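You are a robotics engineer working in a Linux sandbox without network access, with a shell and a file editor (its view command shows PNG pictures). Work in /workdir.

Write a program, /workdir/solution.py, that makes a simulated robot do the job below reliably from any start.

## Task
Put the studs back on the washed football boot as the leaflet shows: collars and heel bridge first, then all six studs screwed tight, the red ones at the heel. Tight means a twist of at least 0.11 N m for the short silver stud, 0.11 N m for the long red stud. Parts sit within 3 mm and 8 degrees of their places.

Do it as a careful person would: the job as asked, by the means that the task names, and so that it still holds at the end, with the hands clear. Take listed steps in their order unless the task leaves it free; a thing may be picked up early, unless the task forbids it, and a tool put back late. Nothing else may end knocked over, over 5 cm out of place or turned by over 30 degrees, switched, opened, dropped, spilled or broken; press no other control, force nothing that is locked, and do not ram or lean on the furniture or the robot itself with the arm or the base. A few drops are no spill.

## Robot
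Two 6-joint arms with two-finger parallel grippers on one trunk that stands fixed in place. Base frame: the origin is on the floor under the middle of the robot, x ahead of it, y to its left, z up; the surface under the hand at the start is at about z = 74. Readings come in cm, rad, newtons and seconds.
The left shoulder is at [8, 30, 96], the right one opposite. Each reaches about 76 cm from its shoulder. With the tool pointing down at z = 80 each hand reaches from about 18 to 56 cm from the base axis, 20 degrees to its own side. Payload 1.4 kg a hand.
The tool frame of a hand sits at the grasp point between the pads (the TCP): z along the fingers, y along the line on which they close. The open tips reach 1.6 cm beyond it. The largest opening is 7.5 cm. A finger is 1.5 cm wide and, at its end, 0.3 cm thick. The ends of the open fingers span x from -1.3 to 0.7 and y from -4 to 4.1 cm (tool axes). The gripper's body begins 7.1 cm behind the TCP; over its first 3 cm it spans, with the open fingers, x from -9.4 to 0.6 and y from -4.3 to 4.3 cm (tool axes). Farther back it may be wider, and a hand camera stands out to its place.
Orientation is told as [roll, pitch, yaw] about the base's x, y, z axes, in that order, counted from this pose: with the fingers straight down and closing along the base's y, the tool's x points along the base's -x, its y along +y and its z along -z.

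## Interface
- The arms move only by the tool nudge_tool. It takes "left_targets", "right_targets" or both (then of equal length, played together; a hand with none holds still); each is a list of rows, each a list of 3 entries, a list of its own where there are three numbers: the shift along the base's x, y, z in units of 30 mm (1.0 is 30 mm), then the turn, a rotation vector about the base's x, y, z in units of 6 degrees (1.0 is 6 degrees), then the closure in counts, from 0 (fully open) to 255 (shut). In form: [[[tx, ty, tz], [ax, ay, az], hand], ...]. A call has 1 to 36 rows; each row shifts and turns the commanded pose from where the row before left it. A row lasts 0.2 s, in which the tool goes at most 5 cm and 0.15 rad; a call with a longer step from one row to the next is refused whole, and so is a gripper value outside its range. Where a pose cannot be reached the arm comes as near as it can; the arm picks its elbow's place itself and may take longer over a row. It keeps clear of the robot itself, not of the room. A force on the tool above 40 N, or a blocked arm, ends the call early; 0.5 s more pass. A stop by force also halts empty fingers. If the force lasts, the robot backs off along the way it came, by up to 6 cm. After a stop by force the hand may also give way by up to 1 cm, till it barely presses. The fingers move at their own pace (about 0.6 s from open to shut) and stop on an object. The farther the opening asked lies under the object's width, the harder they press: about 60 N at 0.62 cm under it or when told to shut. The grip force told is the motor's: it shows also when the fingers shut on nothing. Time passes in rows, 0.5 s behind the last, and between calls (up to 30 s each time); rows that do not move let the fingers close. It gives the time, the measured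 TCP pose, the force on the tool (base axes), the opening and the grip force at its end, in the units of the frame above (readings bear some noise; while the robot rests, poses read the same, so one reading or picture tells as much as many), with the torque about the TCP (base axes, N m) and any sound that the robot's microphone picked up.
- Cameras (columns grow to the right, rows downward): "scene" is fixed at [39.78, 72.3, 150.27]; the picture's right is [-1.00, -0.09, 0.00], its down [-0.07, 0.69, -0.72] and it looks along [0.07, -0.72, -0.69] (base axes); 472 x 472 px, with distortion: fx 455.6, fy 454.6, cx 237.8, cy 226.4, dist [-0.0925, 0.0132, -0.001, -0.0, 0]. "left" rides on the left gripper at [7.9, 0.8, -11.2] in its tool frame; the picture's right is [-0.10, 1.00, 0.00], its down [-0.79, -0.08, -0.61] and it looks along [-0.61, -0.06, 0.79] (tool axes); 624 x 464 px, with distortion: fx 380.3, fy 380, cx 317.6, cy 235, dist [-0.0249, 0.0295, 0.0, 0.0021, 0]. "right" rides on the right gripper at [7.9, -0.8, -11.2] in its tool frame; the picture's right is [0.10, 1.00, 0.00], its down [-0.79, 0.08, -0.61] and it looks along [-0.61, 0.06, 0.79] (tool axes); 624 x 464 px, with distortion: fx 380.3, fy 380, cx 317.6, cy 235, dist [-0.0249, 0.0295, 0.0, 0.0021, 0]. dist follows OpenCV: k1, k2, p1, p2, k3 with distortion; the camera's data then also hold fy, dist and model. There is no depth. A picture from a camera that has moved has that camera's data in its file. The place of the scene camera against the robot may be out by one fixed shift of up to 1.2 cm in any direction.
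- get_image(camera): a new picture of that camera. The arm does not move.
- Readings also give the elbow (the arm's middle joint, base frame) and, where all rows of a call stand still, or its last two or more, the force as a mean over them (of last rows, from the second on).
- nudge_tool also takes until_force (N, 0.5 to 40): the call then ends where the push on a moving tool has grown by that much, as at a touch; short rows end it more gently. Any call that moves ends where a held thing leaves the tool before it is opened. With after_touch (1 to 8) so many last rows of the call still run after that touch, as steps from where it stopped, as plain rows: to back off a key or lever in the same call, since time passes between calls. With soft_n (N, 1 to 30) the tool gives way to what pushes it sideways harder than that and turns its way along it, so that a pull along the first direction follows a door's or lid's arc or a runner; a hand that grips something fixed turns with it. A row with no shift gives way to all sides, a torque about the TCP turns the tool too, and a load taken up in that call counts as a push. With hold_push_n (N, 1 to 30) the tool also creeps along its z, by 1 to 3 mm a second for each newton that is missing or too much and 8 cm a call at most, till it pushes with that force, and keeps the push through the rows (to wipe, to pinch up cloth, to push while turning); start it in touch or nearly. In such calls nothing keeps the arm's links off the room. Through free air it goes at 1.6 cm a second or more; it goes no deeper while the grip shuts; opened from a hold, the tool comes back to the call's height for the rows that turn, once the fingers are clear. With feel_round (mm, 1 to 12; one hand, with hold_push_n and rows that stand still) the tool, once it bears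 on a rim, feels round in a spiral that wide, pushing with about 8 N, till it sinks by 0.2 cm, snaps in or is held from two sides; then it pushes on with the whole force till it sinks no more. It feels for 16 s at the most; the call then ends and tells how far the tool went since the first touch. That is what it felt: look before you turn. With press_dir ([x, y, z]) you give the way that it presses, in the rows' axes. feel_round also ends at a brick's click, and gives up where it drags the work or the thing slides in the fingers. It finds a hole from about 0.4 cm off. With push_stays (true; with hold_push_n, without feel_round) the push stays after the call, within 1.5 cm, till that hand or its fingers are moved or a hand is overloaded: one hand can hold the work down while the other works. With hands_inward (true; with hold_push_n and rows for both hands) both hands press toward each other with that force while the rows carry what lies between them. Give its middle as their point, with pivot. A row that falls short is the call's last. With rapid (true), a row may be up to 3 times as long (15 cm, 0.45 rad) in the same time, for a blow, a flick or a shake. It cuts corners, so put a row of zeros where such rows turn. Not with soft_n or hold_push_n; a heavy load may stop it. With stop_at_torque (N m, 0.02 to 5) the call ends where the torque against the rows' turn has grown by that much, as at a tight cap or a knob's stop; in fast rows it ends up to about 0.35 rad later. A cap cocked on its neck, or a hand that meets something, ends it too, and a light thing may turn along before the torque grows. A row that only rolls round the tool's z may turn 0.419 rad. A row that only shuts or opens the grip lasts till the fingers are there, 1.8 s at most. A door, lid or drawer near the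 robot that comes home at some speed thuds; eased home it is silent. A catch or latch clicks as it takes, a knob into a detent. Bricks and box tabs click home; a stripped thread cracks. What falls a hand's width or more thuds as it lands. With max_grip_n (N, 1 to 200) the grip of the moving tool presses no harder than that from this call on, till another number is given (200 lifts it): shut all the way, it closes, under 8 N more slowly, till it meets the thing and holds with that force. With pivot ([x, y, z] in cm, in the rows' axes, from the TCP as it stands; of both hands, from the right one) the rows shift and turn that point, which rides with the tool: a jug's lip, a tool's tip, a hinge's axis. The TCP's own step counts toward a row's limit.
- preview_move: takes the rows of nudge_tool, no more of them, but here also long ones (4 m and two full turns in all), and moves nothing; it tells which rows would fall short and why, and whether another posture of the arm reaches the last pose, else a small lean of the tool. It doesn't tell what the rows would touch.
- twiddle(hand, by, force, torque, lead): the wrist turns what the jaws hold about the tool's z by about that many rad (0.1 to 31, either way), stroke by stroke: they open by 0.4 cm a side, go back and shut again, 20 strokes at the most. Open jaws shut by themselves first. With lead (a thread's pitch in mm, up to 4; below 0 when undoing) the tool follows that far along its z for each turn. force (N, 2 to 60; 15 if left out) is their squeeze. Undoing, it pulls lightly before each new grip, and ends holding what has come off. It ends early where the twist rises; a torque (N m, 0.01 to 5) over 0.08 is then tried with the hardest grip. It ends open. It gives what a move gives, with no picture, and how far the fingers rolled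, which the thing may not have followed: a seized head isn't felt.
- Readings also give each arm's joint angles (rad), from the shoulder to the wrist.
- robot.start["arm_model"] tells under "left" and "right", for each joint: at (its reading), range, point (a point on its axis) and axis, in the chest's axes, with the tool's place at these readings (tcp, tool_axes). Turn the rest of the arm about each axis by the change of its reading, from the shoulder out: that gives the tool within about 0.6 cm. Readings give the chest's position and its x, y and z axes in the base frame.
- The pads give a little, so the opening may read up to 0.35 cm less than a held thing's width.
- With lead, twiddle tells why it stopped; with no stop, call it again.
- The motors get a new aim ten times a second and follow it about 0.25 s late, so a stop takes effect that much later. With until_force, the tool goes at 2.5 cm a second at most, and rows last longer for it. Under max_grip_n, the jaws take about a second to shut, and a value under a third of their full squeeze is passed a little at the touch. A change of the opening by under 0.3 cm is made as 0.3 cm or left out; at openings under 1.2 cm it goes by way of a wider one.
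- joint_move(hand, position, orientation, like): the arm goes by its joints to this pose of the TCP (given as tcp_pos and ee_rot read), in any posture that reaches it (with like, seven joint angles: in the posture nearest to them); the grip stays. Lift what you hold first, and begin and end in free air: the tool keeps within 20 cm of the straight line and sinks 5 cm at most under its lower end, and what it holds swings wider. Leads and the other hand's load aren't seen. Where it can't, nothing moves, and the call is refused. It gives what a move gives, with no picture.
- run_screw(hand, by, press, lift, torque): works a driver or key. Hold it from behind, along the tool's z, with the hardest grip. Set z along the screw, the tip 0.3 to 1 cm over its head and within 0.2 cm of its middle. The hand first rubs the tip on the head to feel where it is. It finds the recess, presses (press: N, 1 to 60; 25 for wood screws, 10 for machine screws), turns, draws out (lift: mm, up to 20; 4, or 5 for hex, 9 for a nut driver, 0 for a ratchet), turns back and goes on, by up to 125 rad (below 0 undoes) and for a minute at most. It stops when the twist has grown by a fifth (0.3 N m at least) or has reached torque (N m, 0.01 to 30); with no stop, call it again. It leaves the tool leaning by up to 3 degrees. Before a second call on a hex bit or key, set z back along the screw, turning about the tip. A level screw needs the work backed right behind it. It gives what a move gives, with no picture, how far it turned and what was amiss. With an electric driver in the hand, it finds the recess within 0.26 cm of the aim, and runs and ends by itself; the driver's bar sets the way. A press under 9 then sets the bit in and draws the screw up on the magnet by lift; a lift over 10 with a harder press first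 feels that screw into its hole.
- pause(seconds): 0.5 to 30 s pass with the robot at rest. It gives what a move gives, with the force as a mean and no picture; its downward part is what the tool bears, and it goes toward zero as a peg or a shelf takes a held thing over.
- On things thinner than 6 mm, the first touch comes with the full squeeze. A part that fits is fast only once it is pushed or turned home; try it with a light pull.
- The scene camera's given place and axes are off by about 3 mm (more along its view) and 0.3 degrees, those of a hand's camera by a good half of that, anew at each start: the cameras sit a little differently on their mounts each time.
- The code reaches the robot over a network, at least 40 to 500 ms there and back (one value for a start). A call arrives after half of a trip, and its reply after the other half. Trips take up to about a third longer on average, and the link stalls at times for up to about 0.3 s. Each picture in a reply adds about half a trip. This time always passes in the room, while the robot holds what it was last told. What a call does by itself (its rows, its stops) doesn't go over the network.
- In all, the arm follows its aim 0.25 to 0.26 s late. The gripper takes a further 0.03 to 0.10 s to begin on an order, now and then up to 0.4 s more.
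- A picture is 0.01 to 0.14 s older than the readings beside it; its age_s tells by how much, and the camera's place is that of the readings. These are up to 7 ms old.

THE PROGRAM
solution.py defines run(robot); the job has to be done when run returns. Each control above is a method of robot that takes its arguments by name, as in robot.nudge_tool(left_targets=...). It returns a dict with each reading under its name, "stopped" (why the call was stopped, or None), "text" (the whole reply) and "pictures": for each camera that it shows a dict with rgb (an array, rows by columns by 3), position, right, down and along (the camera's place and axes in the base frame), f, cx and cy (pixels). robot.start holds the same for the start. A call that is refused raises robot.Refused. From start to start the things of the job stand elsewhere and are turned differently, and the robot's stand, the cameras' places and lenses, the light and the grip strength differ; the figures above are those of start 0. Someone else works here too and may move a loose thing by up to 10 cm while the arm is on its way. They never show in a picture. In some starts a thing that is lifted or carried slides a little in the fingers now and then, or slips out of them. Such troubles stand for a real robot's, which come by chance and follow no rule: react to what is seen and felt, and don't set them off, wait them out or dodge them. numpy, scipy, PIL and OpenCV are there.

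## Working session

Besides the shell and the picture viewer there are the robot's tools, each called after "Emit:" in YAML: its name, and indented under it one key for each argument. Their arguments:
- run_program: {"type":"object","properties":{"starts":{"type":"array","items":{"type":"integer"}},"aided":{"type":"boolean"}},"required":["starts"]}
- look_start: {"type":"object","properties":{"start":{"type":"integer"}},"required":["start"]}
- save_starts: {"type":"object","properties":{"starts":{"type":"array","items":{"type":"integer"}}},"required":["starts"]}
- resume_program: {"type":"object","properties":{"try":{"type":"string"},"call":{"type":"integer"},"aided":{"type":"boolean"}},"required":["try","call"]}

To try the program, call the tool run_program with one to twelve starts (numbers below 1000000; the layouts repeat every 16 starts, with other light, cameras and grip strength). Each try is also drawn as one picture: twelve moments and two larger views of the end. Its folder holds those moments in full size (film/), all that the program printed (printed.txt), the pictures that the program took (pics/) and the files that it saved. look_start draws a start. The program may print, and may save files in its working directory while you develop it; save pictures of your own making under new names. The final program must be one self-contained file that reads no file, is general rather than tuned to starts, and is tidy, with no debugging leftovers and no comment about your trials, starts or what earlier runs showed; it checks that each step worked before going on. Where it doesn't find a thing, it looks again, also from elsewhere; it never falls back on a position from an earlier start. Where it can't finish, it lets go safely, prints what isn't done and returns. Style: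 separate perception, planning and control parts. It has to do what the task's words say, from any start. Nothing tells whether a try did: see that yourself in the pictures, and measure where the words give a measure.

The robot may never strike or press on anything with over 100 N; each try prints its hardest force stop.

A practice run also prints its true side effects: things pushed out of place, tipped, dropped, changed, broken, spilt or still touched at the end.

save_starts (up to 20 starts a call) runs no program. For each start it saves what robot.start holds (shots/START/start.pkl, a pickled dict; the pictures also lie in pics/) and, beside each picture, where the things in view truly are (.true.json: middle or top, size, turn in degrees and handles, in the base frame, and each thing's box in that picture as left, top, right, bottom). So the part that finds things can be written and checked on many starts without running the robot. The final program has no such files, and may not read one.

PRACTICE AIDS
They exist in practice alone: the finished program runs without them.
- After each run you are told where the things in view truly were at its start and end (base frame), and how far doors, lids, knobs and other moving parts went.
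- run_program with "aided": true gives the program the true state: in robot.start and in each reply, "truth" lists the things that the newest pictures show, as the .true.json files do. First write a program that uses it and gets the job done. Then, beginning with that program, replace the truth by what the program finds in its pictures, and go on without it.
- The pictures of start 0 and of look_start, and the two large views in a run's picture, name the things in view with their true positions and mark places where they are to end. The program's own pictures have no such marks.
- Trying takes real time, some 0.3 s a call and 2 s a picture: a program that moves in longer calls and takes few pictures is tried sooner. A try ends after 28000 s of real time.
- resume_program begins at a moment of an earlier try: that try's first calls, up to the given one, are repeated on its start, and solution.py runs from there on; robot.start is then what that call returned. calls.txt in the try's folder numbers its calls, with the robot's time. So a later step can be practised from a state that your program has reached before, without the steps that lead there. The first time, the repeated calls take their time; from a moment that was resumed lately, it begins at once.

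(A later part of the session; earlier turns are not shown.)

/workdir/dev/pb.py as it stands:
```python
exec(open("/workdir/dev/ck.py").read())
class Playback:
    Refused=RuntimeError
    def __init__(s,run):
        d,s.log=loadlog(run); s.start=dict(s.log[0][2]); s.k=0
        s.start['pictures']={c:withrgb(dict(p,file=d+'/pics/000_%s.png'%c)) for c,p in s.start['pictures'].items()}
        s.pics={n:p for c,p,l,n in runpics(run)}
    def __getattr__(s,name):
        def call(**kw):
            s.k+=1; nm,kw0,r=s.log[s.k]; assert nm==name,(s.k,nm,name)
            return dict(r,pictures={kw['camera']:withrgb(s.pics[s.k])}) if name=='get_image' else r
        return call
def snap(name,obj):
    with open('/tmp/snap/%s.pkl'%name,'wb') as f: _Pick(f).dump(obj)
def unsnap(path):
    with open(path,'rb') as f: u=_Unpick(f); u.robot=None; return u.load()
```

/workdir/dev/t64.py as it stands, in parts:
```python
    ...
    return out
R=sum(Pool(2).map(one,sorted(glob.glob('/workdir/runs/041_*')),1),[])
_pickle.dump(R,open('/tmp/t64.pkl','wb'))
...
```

```bash
cd /workdir/dev; sed -i "s#sorted(glob.glob('/workdir/runs/041_\*'))#[d for d in sorted(glob.glob('/workdir/runs/05[24]_*')) if int(d[-3:]) in (321,325,328,329,330,331,332,333,335,336,338,339,340,342,343,350)]#" t64.py; timeout 570 python t64.py 2>&1 | cut -c1-120 | tail -40
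```

```text
052_321 bridge [31.72 12.6 ] [80.92 34.97] yaw -267 gap 8.1 score -9.00
052_321 bridge [35.68 16.28] [84.87 38.66] yaw 85 gap 10.8 score -9.00
052_321 bridge [33.93 19.79] [83.11 42.17] yaw 35 gap 14.0 score -9.00
052_321 bridge [33.59  8.53] [82.8  30.91] yaw -225 gap 7.1 score -9.00
052_321 bridge [33.28 21.15] [82.46 43.53] yaw -252 gap 14.3 score -9.00
052_321 silver stud [  7.56 -25.45] [56.86 -3.14] yaw -197 gap 2.9 score -0.43
052_321 silver stud [  6.07 -25.04] [55.36 -2.74] yaw -118 gap 2.8 score -0.14
052_325 collar [ 7.63 -3.66] [56.63  3.49] yaw -38 gap 1.0 score -9.00
052_328 bridge [30.19 14.74] [80.41 26.21] yaw 72 gap 12.4 score -9.00
052_328 bridge [30.31 13.88] [80.53 25.35] yaw 12 gap 13.0 score -9.00
052_328 bridge [31.85 12.2 ] [82.06 23.66] yaw -58 gap 10.4 score -9.00
052_328 bridge [24.75 17.11] [74.98 28.6 ] yaw -122 gap 12.8 score -9.00
052_328 bridge [30.01 10.12] [80.21 21.59] yaw 17 gap 9.0 score -9.00
052_328 bridge [24.67  3.56] [74.84 15.05] yaw 71 gap 0.8 score -9.00
052_329 bridge [18.76 26.11] [74.07 43.08] yaw -96 gap 13.9 score -0.03
052_329 bridge [18.9  27.21] [74.22 44.18] yaw 74 gap 13.9 score -9.00
052_331 bridge [27.36 25.51] [77.38 31.77] yaw -57 gap 14.0 score -9.00
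052_332 bridge [3.49 7.31] [53.5   9.33] yaw 34 gap 1.9 score -0.35
052_335 collar [8.4  1.35] [59.27 17.81] yaw 77 gap 1.8 score -9.00
052_336 bridge [23.13 17.01] [78.71 23.86] yaw -212 gap 8.2 score -9.00
052_336 bridge [22.14 16.57] [77.72 23.43] yaw -56 gap 6.7 score -9.00
052_336 bridge [26.42 14.97] [82.   21.81] yaw -48 gap 6.5 score -9.00
052_336 bridge [27.14 16.19] [82.72 23.03] yaw -268 gap 7.1 score -9.00
052_336 bridge [26.84 13.59] [82.41 20.43] yaw -242 gap 4.9 score -9.00
052_336 bridge [26.71 12.01] [82.27 18.85] yaw -184 gap 4.4 score -9.00
052_336 bridge [23.31 18.7 ] [78.9  25.55] yaw -249 gap 8.8 score -9.00
054_338 bridge [31.42 14.8 ] [81.09 26.99] yaw 28 gap 5.9 score -9.00
054_338 bridge [23.62 10.02] [73.31 22.17] yaw -173 gap 2.4 score -9.00
054_338 bridge [31.57 14.17] [81.24 26.36] yaw -14 gap 5.5 score -9.00
054_338 bridge [31.1  17.68] [80.75 29.87] yaw -187 gap 9.3 score -9.00
054_338 bridge [30.61 20.84] [80.25 33.03] yaw 2 gap 12.8 score -9.00
054_338 bridge [28.05 22.61] [77.68 34.78] yaw 47 gap 13.4 score -9.00
054_339 collar [ 9.39 -3.65] [ 59.89 -21.53] yaw -23 gap 2.8 score -9.00
054_340 bridge [24.94 20.16] [74.61 31.45] yaw -256 gap 13.9 score -0.02
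054_342 collar [-21.02  11.84] [14.66 33.55] yaw -4 gap 7.3 score -9.00
054_343 collar [8.43 1.78] [57.39  3.15] yaw -183 gap 1.8 score -0.00
054_350 collar [ 8.4  -1.84] [57.98 20.34] yaw -240 gap 1.8 score -9.00
054_350 bridge [26.76 17.51] [76.39 39.64] yaw -125 gap 5.2 score -0.23
054_350 bridge [26.45 19.65] [76.09 41.78] yaw -57 gap 7.4 score -9.00
054_350 bridge [27.14 16.58] [76.77 38.71] yaw -88 gap 4.0 score -9.00
```

```bash
cd /workdir; ls; ls src; diff -r src /tmp/src_053 && echo same; wc -l src/*.py
```

```text
dev
pics
runs
shots
solution.py
src
start0
a_geometry.py
b_models.py
c_vision.py
d_belief.py
e_finding.py
f_room.py
g_planning.py
h_arm.py
i_skills.py
j_job.py
same
   195 src/a_geometry.py
   124 src/b_models.py
   148 src/c_vision.py
   282 src/d_belief.py
   218 src/e_finding.py
   168 src/f_room.py
   237 src/g_planning.py
   191 src/h_arm.py
   392 src/i_skills.py
   103 src/j_job.py
  2058 total
```

```bash
cd /workdir; cat src/a_geometry.py src/b_models.py src/c_vision.py
```

```text
import contextlib
import itertools
import re
from collections import Counter, namedtuple

import cv2
import numpy as np
from scipy import ndimage
from scipy.linalg import block_diag
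from scipy.signal import find_peaks
from scipy.spatial import ConvexHull

# =============================================================================
# Geometry and kinematics (cm, rad)
# =============================================================================

UP = np.array([0.0, 0.0, 1.0])
DEG = np.pi / 180
SIDES = ("left", "right")
TOOL_DOWN = np.diag([-1.0, 1.0, -1.0])


def rot_x(a):
    c, s = np.cos(a), np.sin(a)
    return np.array([[1, 0, 0], [0, c, -s], [0, s, c]])


def rot_y(a):
    c, s = np.cos(a), np.sin(a)
    return np.array([[c, 0, s], [0, 1, 0], [-s, 0, c]])


def rot_z(a):
    c, s = np.cos(a), np.sin(a)
    return np.array([[c, -s, 0], [s, c, 0], [0, 0, 1]])


def rot_exp(vector):
    return cv2.Rodrigues(np.asarray(vector, float))[0]


def rot_log(R):
    w = np.array([R[2, 1] - R[1, 2], R[0, 2] - R[2, 0], R[1, 0] - R[0, 1]]) / 2
    sine, cosine = np.linalg.norm(w), (np.trace(R) - 1) / 2
    if sine < 1e-6 and cosine < 0:
        return cv2.Rodrigues(R)[0].ravel()
    return w * np.arctan2(sine, cosine) / max(sine, 1e-12)


def wrap(angle, period=2 * np.pi):
    return (angle + period / 2) % period - period / 2


def heading(angle):
    return np.array([np.cos(angle), np.sin(angle), 0.0])


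def bearing(vector):
    return np.arctan2(vector[1], vector[0])


def level_gap(a, b):
    return np.hypot(a[0] - b[0], a[1] - b[1])


class Pose:
    """A rigid placement: position p and rotation R."""

    def __init__(self, p=(0, 0, 0), R=None):
        self.p = np.array(p, float)
        self.R = np.eye(3) if R is None else R

    def __matmul__(self, other):
        return Pose(self.p + self.R @ other.p, self.R @ other.R)

    def inverse(self):
        return Pose(-self.R.T @ self.p, self.R.T)

    def apply(self, points):
        return np.asarray(points, float) @ self.R.T + self.p

    def local(self, points):
        return (np.asarray(points, float) - self.p) @ self.R

    def shifted(self, shift):
        return Pose(self.p + shift, self.R)

    def turned(self, R, about):
        return Pose(about + R @ (self.p - about), R @ self.R)

    def twisted(self, twist):
        return Pose(self.p + twist[:3], rot_exp(twist[3:]) @ self.R)

    def twist_to(self, other):
        return np.r_[other.p - self.p, rot_log(other.R @ self.R.T)]


def tool_rotation(yaw, tilt, roll=0.0):
    """Fingers tilted forward from straight down, toward the bearing yaw."""
    return rot_z(yaw) @ rot_y(-tilt) @ rot_z(roll) @ TOOL_DOWN


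def pinch(point, yaw, tilt):
    """The tool's pose with the fingers' ends on both sides of a point and no lower than it."""
    R = tool_rotation(yaw, tilt)
    corners = np.array([[0.6, 0, 1.56], [-0.37, 0, 1.56]]) @ R.T
    middle = R @ [0.11 + 0.37 * np.clip(tilt / (30 * DEG), -0.25, 1), 0, 1.56]
    return Pose(np.array(point, float) - [middle[0], middle[1], corners[:, 2].min()], R)


class Kinematics:
    """Closed-form model of one arm: swing, shoulder, elbow, wrist pitch, wrist yaw, roll."""

    SHOULDER_OUT, UPPER_ARM, WRIST_LINK = 2.0, 26.4, 7.4
    FOREARM = np.array([24.5, 0.0, 6.0])
    FLANGE = np.array([[0.0, 0, 1], [0, 1, 0], [-1, 0, 0]])
    WRIST_TO_TCP = np.array([4.4, 0.0, 16.635])
    LOW = np.array([-2.5, -1.5, 0.36, -1.51, -1.51, -2.03])
    HIGH = np.array([2.5, 2.03, 3.0, 1.51, 1.51, 2.03])

    def __init__(self, side):
        self.base = np.array([6.0, 30.0 if side == "left" else -30.0, 96.0])

    def chain(self, q):
        """The tool's pose, and a point on each joint's axis with that axis."""
        R = rot_z(q[0])
        shoulder, across = self.base + R[:, 0] * self.SHOULDER_OUT, R[:, 1]
        R = R @ rot_y(q[1])
        elbow = shoulder + R[:, 2] * self.UPPER_ARM
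        R = R @ rot_y(q[2] - np.pi / 2)
        wrist = elbow + R @ self.FOREARM
        R = R @ rot_y(q[3])
        hand, yaw_axis = wrist + R[:, 0] * self.WRIST_LINK, R[:, 2]
        R = R @ rot_z(q[4]) @ rot_x(q[5]) @ self.FLANGE
        points = np.array([self.base, shoulder, elbow, wrist, hand, hand])
        axes = np.array([UP, across, across, across, yaw_axis, R[:, 2]])
        return Pose(hand + R @ self.WRIST_TO_TCP, R), points, axes

    def forward(self, q):
        return self.chain(q)[0]

    def solve(self, pose, least_bend=0.0):
        """Joint angles for a pose; beyond reach, those of the arm stretched toward it."""
        hand = pose.p - pose.R @ self.WRIST_TO_TCP - self.base
        swing = bearing(hand)
        M = rot_z(-swing) @ pose.R @ self.FLANGE.T
        pitch = np.arctan2(-M[2, 0], M[0, 0])
        out = np.hypot(*hand[:2]) - self.SHOULDER_OUT - self.WRIST_LINK * np.cos(pitch)
        rise = hand[2] + self.WRIST_LINK * np.sin(pitch)
        a, b = self.UPPER_ARM, np.linalg.norm(self.FOREARM)
        bend = np.arccos(np.clip((out**2 + rise**2 - a * a - b * b) / (2 * a * b), -1, np.cos(least_bend)))
        shoulder = np.arctan2(out, rise) - np.arctan2(b * np.sin(bend), a + b * np.cos(bend))
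        elbow = bend + np.arctan2(self.FOREARM[2], self.FOREARM[0])
        return np.array([swing, shoulder, elbow, pitch - shoulder - elbow + np.pi / 2,
                         np.arcsin(np.clip(M[1, 0], -1, 1)), np.arctan2(-M[1, 2], M[1, 1])])

    def attainable(self, pose):
        """The pose itself, or one that is drawn in and turned as far as the reach and the joints' ranges ask."""
        for _ in range(4):
            q = self.solve(pose, least_bend=0.27)
            kept = np.clip(q, self.LOW + 0.01, self.HIGH - 0.01)
            if np.array_equal(q, kept):
                break
            pose = Pose(pose.p, self.forward(kept).R)
        return self.forward(kept)

    def spare_reach(self, q):
        bend = q[2] - np.arctan2(self.FOREARM[2], self.FOREARM[0])
        return (self.UPPER_ARM + np.linalg.norm(self.FOREARM)) * (1 - np.cos(bend / 2))

    def ease(self, q):
        """1 or more well inside the joints' ranges and the reach, below 0 outside."""
        return min(np.min(q - self.LOW) / 0.2, np.min(self.HIGH - q) / 0.2, (self.spare_reach(q) - 0.4) / 1.8)

    def links(self, q):
        """Spheres (x, y, z, radius) that fill the arm from the middle of the upper arm to the wrist."""
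        _, points, axes = self.chain(q)
        centres = np.vstack([np.linspace(points[1], points[2], 6)[3:], np.linspace(points[2], points[3], 7)[1:],
                             points[4], points[4] + 4.5 * axes[4]])
        return np.c_[centres, [4.0] * 9 + [3.4] * 2]

    def error_basis(self, q):
        """Tool twists for joint offsets, a skewed gripper mount and sag, in units of their spread."""
        tool, points, axes = self.chain(q)
        joints = np.c_[np.cross(axes, tool.p - points), axes].T
        mount = np.kron(np.eye(2), tool.R)
        weight_at = points[5] + 7 * tool.R[:, 2]
        load = np.sum(axes * np.cross(weight_at - points, -UP), axis=1) / 30
        return np.c_[joints * [0.02, 0.015, 0.02, 0.04, 0.04, 0.04],
                     mount * [0.5, 0.5, 0.5, 0.04, 0.04, 0.04],
                     (joints * load)[:, 1:5] * [0.015, 0.02, 0.04, 0.04],
                     np.eye(6) * [0.3, 0.3, 0.3, 0.006, 0.006, 0.006]]


ARMS = {side: Kinematics(side) for side in SIDES}

# =============================================================================
# Shapes of the things and of the hand
# =============================================================================

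TABLE_Z = 74.0
SEAT_HEIGHT = 15.3              # the pads on the sole, above the table
COLLAR_HEIGHT = 1.0
BLOCK_HEIGHT = 2.0
SHANK_LENGTH = 1.1
HEX_HEIGHT = 0.72
SOCKETS = np.array([[2.0, 0, 0], [-2.0, 0, 0], [2.9, -12.8, 0], [-3.3, -12.8, 0],
                    [2.5, -18.8, 0], [-1.9, -18.8, 0]])
KIT = {"collar": 4, "bridge": 1, "silver stud": 4, "red stud": 2}
BLOCK_HOLES = np.array([[x, y, BLOCK_HEIGHT] for x in (-4.5, 0, 4.5) for y in (2.3, -2.3)])
FINGER_END = np.array([0.3, 0.0, 1.56])


def lathe(*profile, sides=32, at=(0, 0)):
    """Points of a body of revolution, from (radius, height) pairs."""
    angles = np.arange(sides) * 2 * np.pi / sides
    return np.vstack([np.c_[at[0] + r * np.cos(angles), at[1] + r * np.sin(angles), np.full(sides, z)]
                      for r, z in profile])


def box(xs, ys, zs):
    return np.array(list(itertools.product(xs, ys, zs)), float)


class Shape:
    """A union of convex pieces, with marks on its surface; hue names the colour by which it is told."""

    def __init__(self, hue, *pieces, marks=()):
        self.hue, self.pieces, self.marks = hue, pieces, marks
        self.faces = [np.unique(ConvexHull(piece).equations.round(4), axis=0) for piece in pieces]
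        points = np.vstack(pieces)
        self.middle = (points.min(0) + points.max(0)) / 2
        self.radius = np.linalg.norm(points - self.middle, axis=1).max()

    def blocks(self, eye, points, grow, skip=None):
        """Which of the points are hidden from the eye (both in the shape's own frame)."""
        hidden = np.zeros(len(points), bool)
        for k, faces in enumerate(self.faces):
            start = faces[:, :3] @ eye + faces[:, 3] - grow
            slope = (points - eye) @ faces[:, :3].T
            t = -start / np.where(np.abs(slope) < 1e-9, 1e-9, slope)
            enter = np.where(slope < 0, t, 0).max(axis=1)
            leave = np.where(slope >= 0, t, 1).min(axis=1)
            hidden |= (enter < leave) if skip is None else (enter < leave) & (skip != k)
        return hidden

    def distance(self, points):
        """A lower bound on each point's distance from the shape."""
        return np.min([(points @ f[:, :3].T + f[:, 3]).max(axis=1) for f in self.faces], axis=0)


FINGER_TIP = np.vstack([box((-0.37, 0.6), (0, 0.29), (1.56,)), box((-1.4, 0.6), (0, 0.52), (0.5,))])
FINGER_BLADE = np.vstack([box((-1.4, 0.6), (0, 0.6), (0.6,)), box((-4.2, 0.6), (0, 1.7), (-2.5,)),
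                          box((-8.5, 0.6), (0, 2.6), (-5.6, -6.8))])
FINGERS = [(sign, Shape(hue, piece * [1, sign, 1]))
           for hue, piece in (("dark", FINGER_TIP), (None, FINGER_BLADE)) for sign in (1, -1)]
PALM = Shape(None, box((-9.4, 0.6), (-5.0, 5.0), (-5.5, -10.0)))


def gripper_parts(width):
    return [(shape, Pose([0, sign * width / 2, 0])) for sign, shape in FINGERS] + [(PALM, Pose())]


def hand_spheres(width):
    """Spheres (x, y, z, radius) in tool axes that fill fingers, palm, wrist and camera."""
    finger = np.array([[0.1, 0.15, 1.0, 0.3], [-0.4, 0.3, -0.3, 0.7], [-0.5, 0.8, -2.5, 1.0], [-3.0, 0.8, -2.6, 1.0],
                       [-0.7, 1.3, -5.6, 1.3], [-4.0, 1.3, -5.6, 1.3], [-7.2, 1.3, -6.0, 1.3], [-8.7, 0.6, -6.3, 0.7],
                       [-8.7, 2.1, -6.3, 0.7]]) + [0, width / 2, 0, 0]
    body = [[x, y, -8.5, 2.0] for x in (-7.4, -4.4, -1.4) for y in (-2.8, 2.8)] + [[-4.4, 0, -12.5, 3.2]]
    body += [[-8.5, y, -7.6, 1.0] for y in (-3.7, -1.3, 1.3, 3.7)]
    camera = [[2.0, 0, -12.5, 0.8], [5.0, 0, -12.5, 0.8], [8.5, 0.8, -12.0, 1.4], [8.5, -0.8, -12.0, 1.4]]
    return np.vstack([finger, finger * [1, -1, 1, 1], body, camera])


def slab(low, high, *discs):
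    return np.vstack([lathe((r, low), (r, high), sides=12, at=(x, y)) for x, y, r in discs])


BOSS = Shape("brass", lathe((0.46, 0.4), (0.36, 0.5)))
COLLAR = Shape("yellow", lathe((1.01, 0), (1.06, 0.06), (1.06, 0.8), (0.83, COLLAR_HEIGHT)))
RING = Shape("white", lathe((1.02, 0), (1.06, 0.05), (1.06, 0.8), (0.87, COLLAR_HEIGHT)),
             marks=[lathe(circle) for circle in ((1.06, 0.8), (0.87, COLLAR_HEIGHT), (0.43, COLLAR_HEIGHT))])
BAR = Shape(None, box((-1, 1), (-0.6, 0.6), (0, 0.85)))
SILVER_HEAD = Shape(None, lathe((0.7, 0), (0.7, HEX_HEIGHT), (0.3, 1.2), sides=16))
SHANK = lathe((0.23, 0), (0.23, 0.08 - SHANK_LENGTH), (0.17, 0.02 - SHANK_LENGTH), sides=12)
SILVER_CAP = lathe((0.7, HEX_HEIGHT), (0.55, 1.04), (0.25, 1.26), sides=12)
RED_CAP = lathe((0.63, HEX_HEIGHT), (0.45, 1.6), (0.3, 1.65), sides=12)
RED_HEAD = Shape("red", lathe((0.72, 0), (0.72, HEX_HEIGHT), sides=16), RED_CAP)
WHOLE_SILVER_STUD = Shape("white", SHANK, lathe((0.74, 0), (0.74, HEX_HEIGHT), sides=16), SILVER_CAP,
                          marks=[lathe((0.74, 0))])
STUD_FACETS = {kind: [ConvexHull(piece) for piece in (SHANK, lathe((0.76, 0), (0.76, HEX_HEIGHT), sides=6), cap)]
               for kind, cap in (("silver stud", SILVER_CAP), ("red stud", RED_CAP))}
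HEX_MIDDLE = HEX_HEIGHT / 2 * UP
BLOCK = Shape("wood", slab(0, BLOCK_HEIGHT, *[(x, y, 0.4) for x in (-6.1, 6.1) for y in (-3.8, 3.8)]))
BOOT = Shape(None,
             np.vstack([slab(-2.2, -0.3, (0, 0.3, 3.9), (-0.2, -13, 5.0), (0.3, -19.7, 4.2)),
                        slab(-8.6, -8.5, (0, 0.4, 3.4), (0, -5, 3.0)), slab(-5.1, -5, (0, -19, 2.8))]),
             box((-5.5, 5.5), (3.2, -21.4), (-SEAT_HEIGHT, 1.2 - SEAT_HEIGHT)),
             lathe((3.0, -14.3), (1.5, -8), sides=8, at=(0, -2)), lathe((1.3, -14.3), (1.3, -4), sides=8, at=(0, -18.7)))
BOOT_MIDDLE = np.array([0.0, -9.5, 0.0])
LEAFLET = Shape(None, np.array([[x, y, z] for x, z in ((0, 0), (15.3, 26.5), (19.3, 0)) for y in (-21.0, 21.0)]))
PAGE_SHADES = np.array([[int(shade) for shade in row] for row in """
    878777788777788788899  878777788778888878899  799997898568998789978  868999999999999999999
    722348979999989998999  733336555699879866679  865346444477555655557  899986444477455555556
    888887666788655666568  689858779999988788889  899887333557999999999  888888322323575555469
    887788323323653222227  865567433333874334459  754446876434889999999  765556777777778888888
    """.split()], float).ravel()
PAGE_POINTS = np.array([[15.3 * up, y, 26.5 * up] for up in np.arange(15.5, 0, -1) / 16 for y in range(20, -21, -2)])
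PLATFORM = Shape(None, box((-12, 17), (-42, 42), (83, 87.5)), box((-12, -2), (-5, 5), (87, 150)),
                 *[lathe((6.6, 87), (6.6, 101), sides=12, at=arm.base) for arm in ARMS.values()])
SHAPES = {"collar": [(COLLAR, Pose())], "silver stud": [(SILVER_HEAD, Pose())], "red stud": [(RED_HEAD, Pose())],
          "bridge": [(RING, Pose([2, 0, 0])), (RING, Pose([-2, 0, 0])), (BAR, Pose())]}
HELD_SHAPES = {**SHAPES, "silver stud": [(WHOLE_SILVER_STUD, Pose())]}


def resting(kind, place, yaw):
    """The pose of a part that rests on the table; a stud lies on its side with its head toward the yaw."""
    ground = Pose([*place[:2], TABLE_Z], rot_z(yaw))
    return ground @ Pose([-HEX_HEIGHT / 2, 0, 0.67], rot_y(np.pi / 2)) if kind in STUD_FACETS else ground

# =============================================================================
# Perception: pictures
# =============================================================================

class Picture:
    """One picture with its lens, and colour maps made from it on demand."""

    def __init__(self, data):
        self.focal = np.array([data["f"], data.get("fy", data["f"])], float)
        self.centre = np.array([data["cx"], data["cy"]], float)
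        self.dist = np.array(data.get("dist", np.zeros(5)), float)
        u, _, v = np.linalg.svd(np.array([data["right"], data["down"], data["along"]], float).T)
        self.told = Pose(data["position"], u @ v)
        rgb = np.asarray(data["rgb"], np.float32)[..., :3]
        self.size = np.array(rgb.shape[1::-1])
        grey = rgb.mean(axis=2)
        mid = (grey > 45) & (grey < 215)
        cast = np.median(rgb[mid] / grey[mid, None], axis=0) if mid.any() else np.ones(3, np.float32)
        self.rgb = cv2.GaussianBlur(rgb / cast, (0, 0), 0.6)
        self.grey = self.rgb.mean(axis=2)
        self.maps = {}

    def project(self, camera, points):
        """Pixels of world points; those behind or far beside the camera land far outside."""
        q = camera.local(np.atleast_2d(points))
        xy = q[:, :2] / np.maximum(q[:, 2:], 1e-3)
        xy[q[:, 2] < 0.5] = 9.0
        x, y = np.clip(xy, -1.5, 1.5).T
        k1, k2, p1, p2, k3 = self.dist
        rr = np.minimum(x * x + y * y, 2.0)
        gain = 1 + rr * (k1 + rr * (k2 + rr * k3))
        bent = xy * gain[:, None] + np.c_[2 * p1 * x * y + p2 * (rr + 2 * x * x),
                                          p1 * (rr + 2 * y * y) + 2 * p2 * x * y]
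        return bent * self.focal + self.centre

    def pixel_rate(self, camera, points):
        """Change of each point's pixel with its world position (n x 2 x 3)."""
        here = self.project(camera, points)
        return np.stack([(self.project(camera, points + step) - here) / 1e-3
                         for step in 1e-3 * np.eye(3)], axis=2)

    def rays(self, camera, pixels):
        lens = np.array([[self.focal[0], 0, self.centre[0]], [0, self.focal[1], self.centre[1]], [0, 0, 1]])
        xy = cv2.undistortPoints(np.array(pixels, float).reshape(-1, 1, 2), lens, self.dist).reshape(-1, 2)
        rays = np.c_[xy, np.ones(len(xy))] @ camera.R.T
        return rays / np.linalg.norm(rays, axis=1, keepdims=True)

    def contains(self, pixels, border=4):
        return np.all((pixels >= border) & (pixels < self.size - border), axis=1)

    def colour(self, hue):
        """Two maps of a hue: one that drops by about 1 across its outline, one linear in light."""
        if hue not in self.maps:
            r, g, b = np.moveaxis(self.rgb, 2, 0)
            if hue == "yellow":
                maps = np.clip(((g - b) / (g + 20) - 0.06) / 0.14, 0, 1), g - b
            elif hue == "brass":
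                maps = np.log(np.maximum(r - b, 0) + 25) / 0.8, r - 0.9 * b
            elif hue == "red":
                maps = np.clip(((r - g) / (r + 20) - 0.3) / 0.2, 0, 1), r - 1.3 * g
            elif hue == "wood":
                maps = np.clip(((r - b) / (r + 20) - 0.12) / 0.18, 0, 1), r - b
            elif hue == "white":
                maps = np.log(self.grey + 20) / 0.2, self.grey
            else:
                maps = -np.log(self.grey + 20) / 0.3, -self.grey
            self.maps[hue] = maps
        return self.maps[hue]


def sample(image, pixels):
    flat = np.asarray(pixels, float).reshape(-1, 2)
    values = ndimage.map_coordinates(image, flat.T[::-1], order=1, mode="nearest")
    return values.reshape(np.shape(pixels)[:-1])


def peak(scores):
    """The place of a map's highest score, counted from the map's middle, and that score."""
    v, u = np.unravel_index(scores.argmax(), scores.shape)
    return np.array([u, v], float) - len(scores) // 2, float(scores[v, u])


class Outline:
    """Points along the visible silhouette and marks of a shape, with their pixels and outward normals."""

    def __init__(self, picture, camera, shape, pose, covers=()):
        points, normals, owners = [np.zeros((0, 3))], [np.zeros((0, 2))], [np.zeros(0)]
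        for k, piece in enumerate((*shape.pieces, *shape.marks)):
            if camera.local(pose.apply(piece))[:, 2].min() < 1.5:
                continue
            pixels = picture.project(camera, pose.apply(piece))
            ring = cv2.convexHull(pixels.astype(np.float32), returnPoints=False).ravel()
            after = np.roll(ring, -1)
            edges = pixels[after] - pixels[ring]
            lengths = np.linalg.norm(edges, axis=1) + 1e-9
            ends = np.cumsum(lengths)
            n = int(np.clip(ends[-1] / 2.5, 12, 32 + ends[-1] / 40))
            along = (np.arange(n) + 0.5) / n * ends[-1]
            i = np.searchsorted(ends, along)
            part = 1 - (ends[i] - along) / lengths[i]
            points.append(piece[ring[i]] + part[:, None] * (piece[after[i]] - piece[ring[i]]))
            normals.append(edges[i, ::-1] * [1, -1] / lengths[i, None])
            owners.append(np.full(n, k))
        self.points, self.normals, owners = np.vstack(points), np.vstack(normals), np.concatenate(owners)
        eye = pose.local(camera.p)
        self.keep(~np.where(owners < len(shape.pieces), shape.blocks(eye, eye + 1.5 * (self.points - eye), 0.04, owners),
                            shape.blocks(eye, self.points, -0.03)))
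        self.whole = max(len(self.points), 1)
        world = pose.apply(self.points)
        seen = picture.contains(picture.project(camera, world), 6)
        for cover, place in covers:
            seen &= ~cover.blocks(place.local(camera.p), place.local(world), 0.05)
        self.keep(seen)
        self.pixels = picture.project(camera, pose.apply(self.points))

    def keep(self, chosen):
        self.points, self.normals = self.points[chosen], self.normals[chosen]
        if hasattr(self, "pixels"):
            self.pixels = self.pixels[chosen]

    def matches(self, picture, hue, reach):
        """How many of the points lie on an edge of the hue, for each shift in the picture up to reach."""
        pad = reach + 4
        share = np.pad(picture.colour(hue)[0], pad, mode="edge")
        total = np.zeros((2 * reach + 1,) * 2, np.float32)
        for pixel, normal in zip(self.pixels, self.normals):
            (u, v), (a, b) = (np.rint(pixel + side * normal).astype(int) + pad - reach for side in (-1.5, 2.5))
            drop = share[v:v + len(total), u:u + len(total)] - share[b:b + len(total), a:a + len(total)]
            total += np.clip(np.abs(drop) if hue == "white" else drop, -0.5, 1)
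        return cv2.GaussianBlur(total, (0, 0), 1.0)

    def edges(self, picture, hue, reach):
        """How far out along each normal the true edge lies, and which edges are clear."""
        steps = np.arange(-reach - 3, reach + 3.01, 0.5)
        aside = self.normals[:, ::-1] * [1, -1]
        lines = self.pixels[:, None] + steps[:, None] * self.normals[:, None]
        share, strength = (np.mean([sample(image, lines + k * aside[:, None]) for k in (-1, 0, 1)], axis=0)
                           for image in picture.colour(hue))
        drop = ndimage.correlate1d(share, [0.25] * 4 + [0] + [-0.25] * 4, axis=1)
        sense = np.sign(drop) if hue == "white" else np.ones_like(drop)      # white may be lighter or darker
        drop = np.minimum(drop * sense, 1.0)
        rough = np.argmax(np.where(np.abs(steps) <= reach, drop - 0.03 * np.abs(steps), -9), axis=1)
        fall = -np.gradient(strength, axis=1) * np.take_along_axis(sense, rough[:, None], axis=1)
        near = np.abs(steps - steps[rough, None] + 0.25) <= 2.3
        fall = np.maximum(fall, 0) * near
        fall = np.maximum(fall - 0.5 * fall.max(axis=1, keepdims=True), 0) + 1e-9 * near
        return fall @ steps / fall.sum(axis=1), drop[np.arange(len(rough)), rough] > 0.35
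```

```bash
cd /workdir; cat src/d_belief.py
```

```text
# =============================================================================
# Perception: one Kalman filter over the arms' errors and the places of things
# =============================================================================

Match = namedtuple("Match", "weight target rate shift")
MATCH_NOISE = np.eye(2) * 1.5**2


def carried(rate, lever):
    """Rate of a frame's twist, taken about a point that lies at lever from its origin."""
    return np.vstack([rate[:3] + np.cross(rate[3:].T, lever).T, rate[3:]])


class Belief:
    """Mean and covariance of all unknowns; each hand, camera and thing owns a slot in them."""

    def __init__(self):
        self.mean, self.cov = np.zeros(0), np.zeros((0, 0))

    @property
    def state(self):
        return self.mean.copy(), self.cov.copy()

    def restore(self, state):
        self.mean, self.cov = state

    def new_slot(self, spread):
        first, count = len(self.mean), len(spread)
        self.mean, self.cov = np.pad(self.mean, (0, count)), np.pad(self.cov, (0, count))
        slot = slice(first, first + count)
        self.loosen(slot, spread)
        return slot

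    def rate(self, slot, columns):
        rate = np.zeros((len(columns), len(self.mean)))
        rate[:, slot] = columns
        return rate

    def loosen(self, slot, spread, *directions):
        rows = np.vstack([np.diag(spread), *directions])
        self.cov[slot, slot] += rows.T @ rows

    def fade(self, slot, kept):
        self.mean[slot] *= kept
        self.cov[slot] *= kept
        self.cov[:, slot] *= kept

    def derive(self, slot, rate):
        """Restart a slot at zero, as uncertain as the given function of all unknowns."""
        change = np.eye(len(self.mean))
        change[slot] = rate
        self.mean[slot] = 0
        self.cov = change @ self.cov @ change.T

    def correct(self, rate, miss, noise, prior=None):
        """Take in measurements that miss their prediction; with prior, as a step of an iteration."""
        mean, cov = prior or (self.mean, self.cov)
        gain = np.linalg.solve(rate @ cov @ rate.T + noise, rate @ cov).T
        self.mean = mean + gain @ (miss + rate @ (self.mean - mean))
        cov = cov - gain @ rate @ cov
        self.cov = (cov + cov.T) / 2


class Hand:
    """Where a tool truly is: its reading, the arm's smooth error, the swing joint's play, and a drift."""

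    DRIFT = np.array([0.06] * 3 + [0.004] * 3)
    PLAY = 0.0028

    def __init__(self, belief, side):
        self.belief, self.side, self.model = belief, side, ARMS[side]
        self.errors = belief.new_slot(np.ones(22))
        self.drift = belief.new_slot(self.DRIFT)
        self.reading = self.q = self.basis = None
        self.width = self.slack = 0.0

    def read(self, reply):
        roll, pitch, yaw = reply[self.side + "_ee_rot"]
        self.move_to(Pose(reply[self.side + "_tcp_pos"], rot_z(yaw) @ rot_y(pitch) @ rot_x(roll) @ TOOL_DOWN))
        self.width = reply[self.side + "_gripper_width"]

    def move_to(self, reading):
        q = self.model.solve(reading)
        if self.reading is not None:
            step = self.reading.twist_to(reading)
            moved = np.linalg.norm(step[:3]) + 10 * np.linalg.norm(step[3:])
            kept = np.exp(-(moved + 3 * min(moved, 0.4)) / 10)
            self.belief.fade(self.drift, kept)
            self.belief.loosen(self.drift, self.DRIFT * np.sqrt(1 - kept**2))
            self.slack = np.clip(self.slack - (q[0] - self.q[0]), -self.PLAY, self.PLAY)
        self.reading, self.q, self.basis = reading, q, self.model.error_basis(q)

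    @property
    def pose(self):
        twist = self.basis @ self.belief.mean[self.errors] + self.belief.mean[self.drift]
        return self.reading.twisted(twist).turned(rot_z(self.slack), self.model.base)

    def rate(self):
        return self.belief.rate(self.errors, self.basis) + self.belief.rate(self.drift, np.eye(6))

    def reading_for(self, pose):
        """What the motors will read when the tool truly is at the pose, the play aside."""
        reading = pose
        for _ in range(3):
            error = self.model.error_basis(self.model.solve(reading)) @ self.belief.mean[self.errors]
            reading = pose.twisted(-error - self.belief.mean[self.drift])
        return reading

    def joints_for(self, pose):
        return self.model.solve(self.reading_for(pose))

    def pose_at(self, q):
        return self.model.forward(q).twisted(self.model.error_basis(q) @ self.belief.mean[self.errors])

    def body(self, q, spheres):
        """The arm's spheres at these joint readings, after those that are given in tool axes."""
        return np.vstack([np.c_[self.pose_at(q).apply(spheres[:, :3]), spheres[:, 3]], self.model.links(q)])


class Thing:
    """A rigid body or camera that stands in the room or rides on a holder; parts are (shape, place) pairs."""

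    def __init__(self, belief, pose, spread, parts=(), holder=None):
        self.belief, self.nominal, self.parts, self.holder = belief, pose, parts, holder
        self.slot = belief.new_slot(spread)

    @property
    def local(self):
        return self.nominal.twisted(self.belief.mean[self.slot])

    @property
    def pose(self):
        return self.holder.pose @ self.local if self.holder else self.local

    def rate(self):
        if not self.holder:
            return self.belief.rate(self.slot, np.eye(6))
        base = self.holder.pose
        return (self.belief.rate(self.slot, np.kron(np.eye(2), base.R))
                + carried(self.holder.rate(), base.R @ self.local.p))

    def hand_to(self, holder):
        """From now on it rides on the holder, or stands in the room if that is None."""
        pose, rate = self.pose, self.rate()
        if holder:
            base = holder.pose
            rate = np.kron(np.eye(2), base.R.T) @ (rate - carried(holder.rate(), pose.p - base.p))
            pose = base.inverse() @ pose
        self.belief.derive(self.slot, rate)
        self.nominal, self.holder = pose, holder

    def put(self, pose, spread, holder=None):
        """Forget what was known and assume the pose, given in the holder's frame."""
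        self.belief.fade(self.slot, 0.0)
        self.belief.loosen(self.slot, spread)
        self.nominal, self.holder = pose, holder

    def solids(self):
        pose = self.pose
        return [(shape, pose @ place) for shape, place in self.parts]


class View:
    """A picture from a known camera; fits the outlines of things to it and so corrects the belief."""

    def __init__(self, picture, camera, room, grippers, spheres):
        self.picture, self.camera, self.room, self.belief = picture, camera, room, camera.belief
        self.grippers, self.spheres = grippers, spheres

    def free(self, covers):
        """A mask of the pixels that show neither the robot nor any of these things."""
        picture, camera = self.picture, self.camera.pose
        free = np.ones(picture.grey.shape, np.uint8)
        for shape, pose in [solid for thing in (*self.grippers, *covers) if thing for solid in thing.solids()]:
            for piece in shape.pieces:
                points = pose.apply(piece)
                points = points[camera.local(points)[:, 2] > 0.6]
                if len(points) > 2:
                    cv2.fillConvexPoly(free, cv2.convexHull(np.int32(np.rint(picture.project(camera, points)))), 0)
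        for *centre, radius in self.spheres:
            depth = camera.local(centre)[2]
            if depth > 2 * radius:
                pixel = np.rint(picture.project(camera, centre)[0])
                cv2.circle(free, (int(pixel[0]), int(pixel[1])), int(picture.focal[0] * (radius + 1.5) / depth), 0, -1)
        return cv2.erode(free, np.ones((7, 7), np.uint8), borderValue=0)

    def outline(self, thing, part):
        shape, place = part
        covers = [solid for other in (*self.grippers, *self.room.things())
                  for solid, own in zip(other.solids(), other.parts) if (other, own) != (thing, part)]
        outline = Outline(self.picture, self.camera.pose, shape, thing.pose @ place, covers)
        return outline if len(outline.points) >= np.clip(0.3 * outline.whole, 8, 13) else None

    def pixel_rate(self, thing, points):
        """Change of the pixels of a thing's world points with all unknowns (n x 2 x unknowns)."""
        camera = self.camera.pose
        rate = carried(thing.rate(), camera.p - thing.pose.p) - self.camera.rate()
        slope = self.picture.pixel_rate(camera, points)
        return np.concatenate([slope, np.cross((points - camera.p)[:, None], slope)], axis=2) @ rate

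    def tie(self, thing, points, pixels, noise=2.0):
        """Correct the belief so that points of a thing fall on these pixels."""
        prior = self.belief.state
        for _ in range(3):
            world = thing.pose.apply(points)
            miss = (pixels - self.picture.project(self.camera.pose, world)).ravel()
            self.belief.correct(np.vstack(self.pixel_rate(thing, world)), miss, np.eye(len(miss)) * noise**2, prior)

    def candidates(self, targets):
        """The likeliest match of each target that shows within its uncertainty, the best first."""
        matches = []
        for thing, part in targets:
            outline = self.outline(thing, part)
            if outline:
                rate = self.pixel_rate(thing, (thing.pose @ part[1]).apply([part[0].middle]))[0]
                doubt = rate @ self.belief.cov @ rate.T + MATCH_NOISE
                reach = int(min(3.5 * np.sqrt(doubt.max()), 45))
                shifts = np.mgrid[-reach:reach + 1, -reach:reach + 1][::-1]
                oddness = np.einsum("ivu,ij,jvu->vu", shifts, np.linalg.inv(doubt), shifts)
                likeness = outline.matches(self.picture, part[0].hue, reach) / len(outline.points)
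                shift, score = peak(likeness - 0.012 * oddness)
                if score > 0.37:
                    matches.append(Match(score * min(len(outline.points), 24), (thing, part), rate, shift))
        return sorted(matches, key=lambda match: -match.weight)

    def lock_on(self, targets):
        """Match one target after another, from the first match that explains most; gives those that were found."""
        prior, firsts = self.belief.state, self.candidates(targets)
        best = ([], prior)
        for k in range(min(len(firsts), 4)):
            self.belief.restore(prior)
            found, pending = [], firsts[k:] + firsts[:k]
            while pending:
                found.append(pending[0])
                self.belief.correct(pending[0].rate, pending[0].shift, MATCH_NOISE)
                pending = self.candidates([match.target for match in pending[1:]])
            best = max(best, (found, self.belief.state), key=lambda chain: sum(match.weight for match in chain[0]))
            if len(found) == len(firsts):
                break
        self.belief.restore(best[1])
        return [match.target for match in best[0]]

    def edge_terms(self, thing, part, reach):
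        outline = self.outline(thing, part)
        if not outline:
            return None
        miss, clear = outline.edges(self.picture, part[0].hue, reach)
        if clear.sum() < 6:
            return None
        points, normals, miss = outline.points[clear], outline.normals[clear], miss[clear]
        rate = np.einsum("ni,nij->nj", normals, self.pixel_rate(thing, (thing.pose @ part[1]).apply(points)))
        noise = np.diag(0.4**2 * (1 + (miss / (0.3 * reach))**2)) + 0.3**2 + 0.2**2 * normals @ normals.T
        return rate, miss, noise, np.sum(np.abs(miss) < 1.2) / len(clear)

    def agreement(self, thing):
        """The share of a thing's visible outline that lies where it is believed to."""
        terms = [self.edge_terms(thing, part, 4) for part in thing.parts if part[0].hue]
        return max(term[3] if term else 0.0 for term in terms)

    def fit(self, *things):
        """Gives, for each thing, the shares of its parts' visible outlines that fit."""
        prior = self.belief.state
        found = self.lock_on([(thing, part) for thing in things for part in thing.parts if part[0].hue])
        for reach, least in ((4, 0), (3, 0), (2, 0.25), (2, 0.35)):
            terms = [(thing, *term) for thing, part in found for term in [self.edge_terms(thing, part, reach)]
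                     if term and term[3] >= least]
            if not terms:
                self.belief.restore(prior)
                break
            _, rates, misses, noises, _ = zip(*terms)
            self.belief.correct(np.vstack(rates), np.concatenate(misses), block_diag(*noises), prior)
        return {thing: [term[4] for term in terms if term[0] is thing] for thing in things}

    def fit_widely(self, things, slot, *spreads):
        """Fit with more doubt about one slot; the result is kept, and True given, only where an outline fits well."""
        prior = self.belief.state
        self.belief.loosen(slot, *spreads)
        good = any(share > 0.65 for shares in self.fit(*things).values() for share in shares)
        if not good:
            self.belief.restore(prior)
        return good
```

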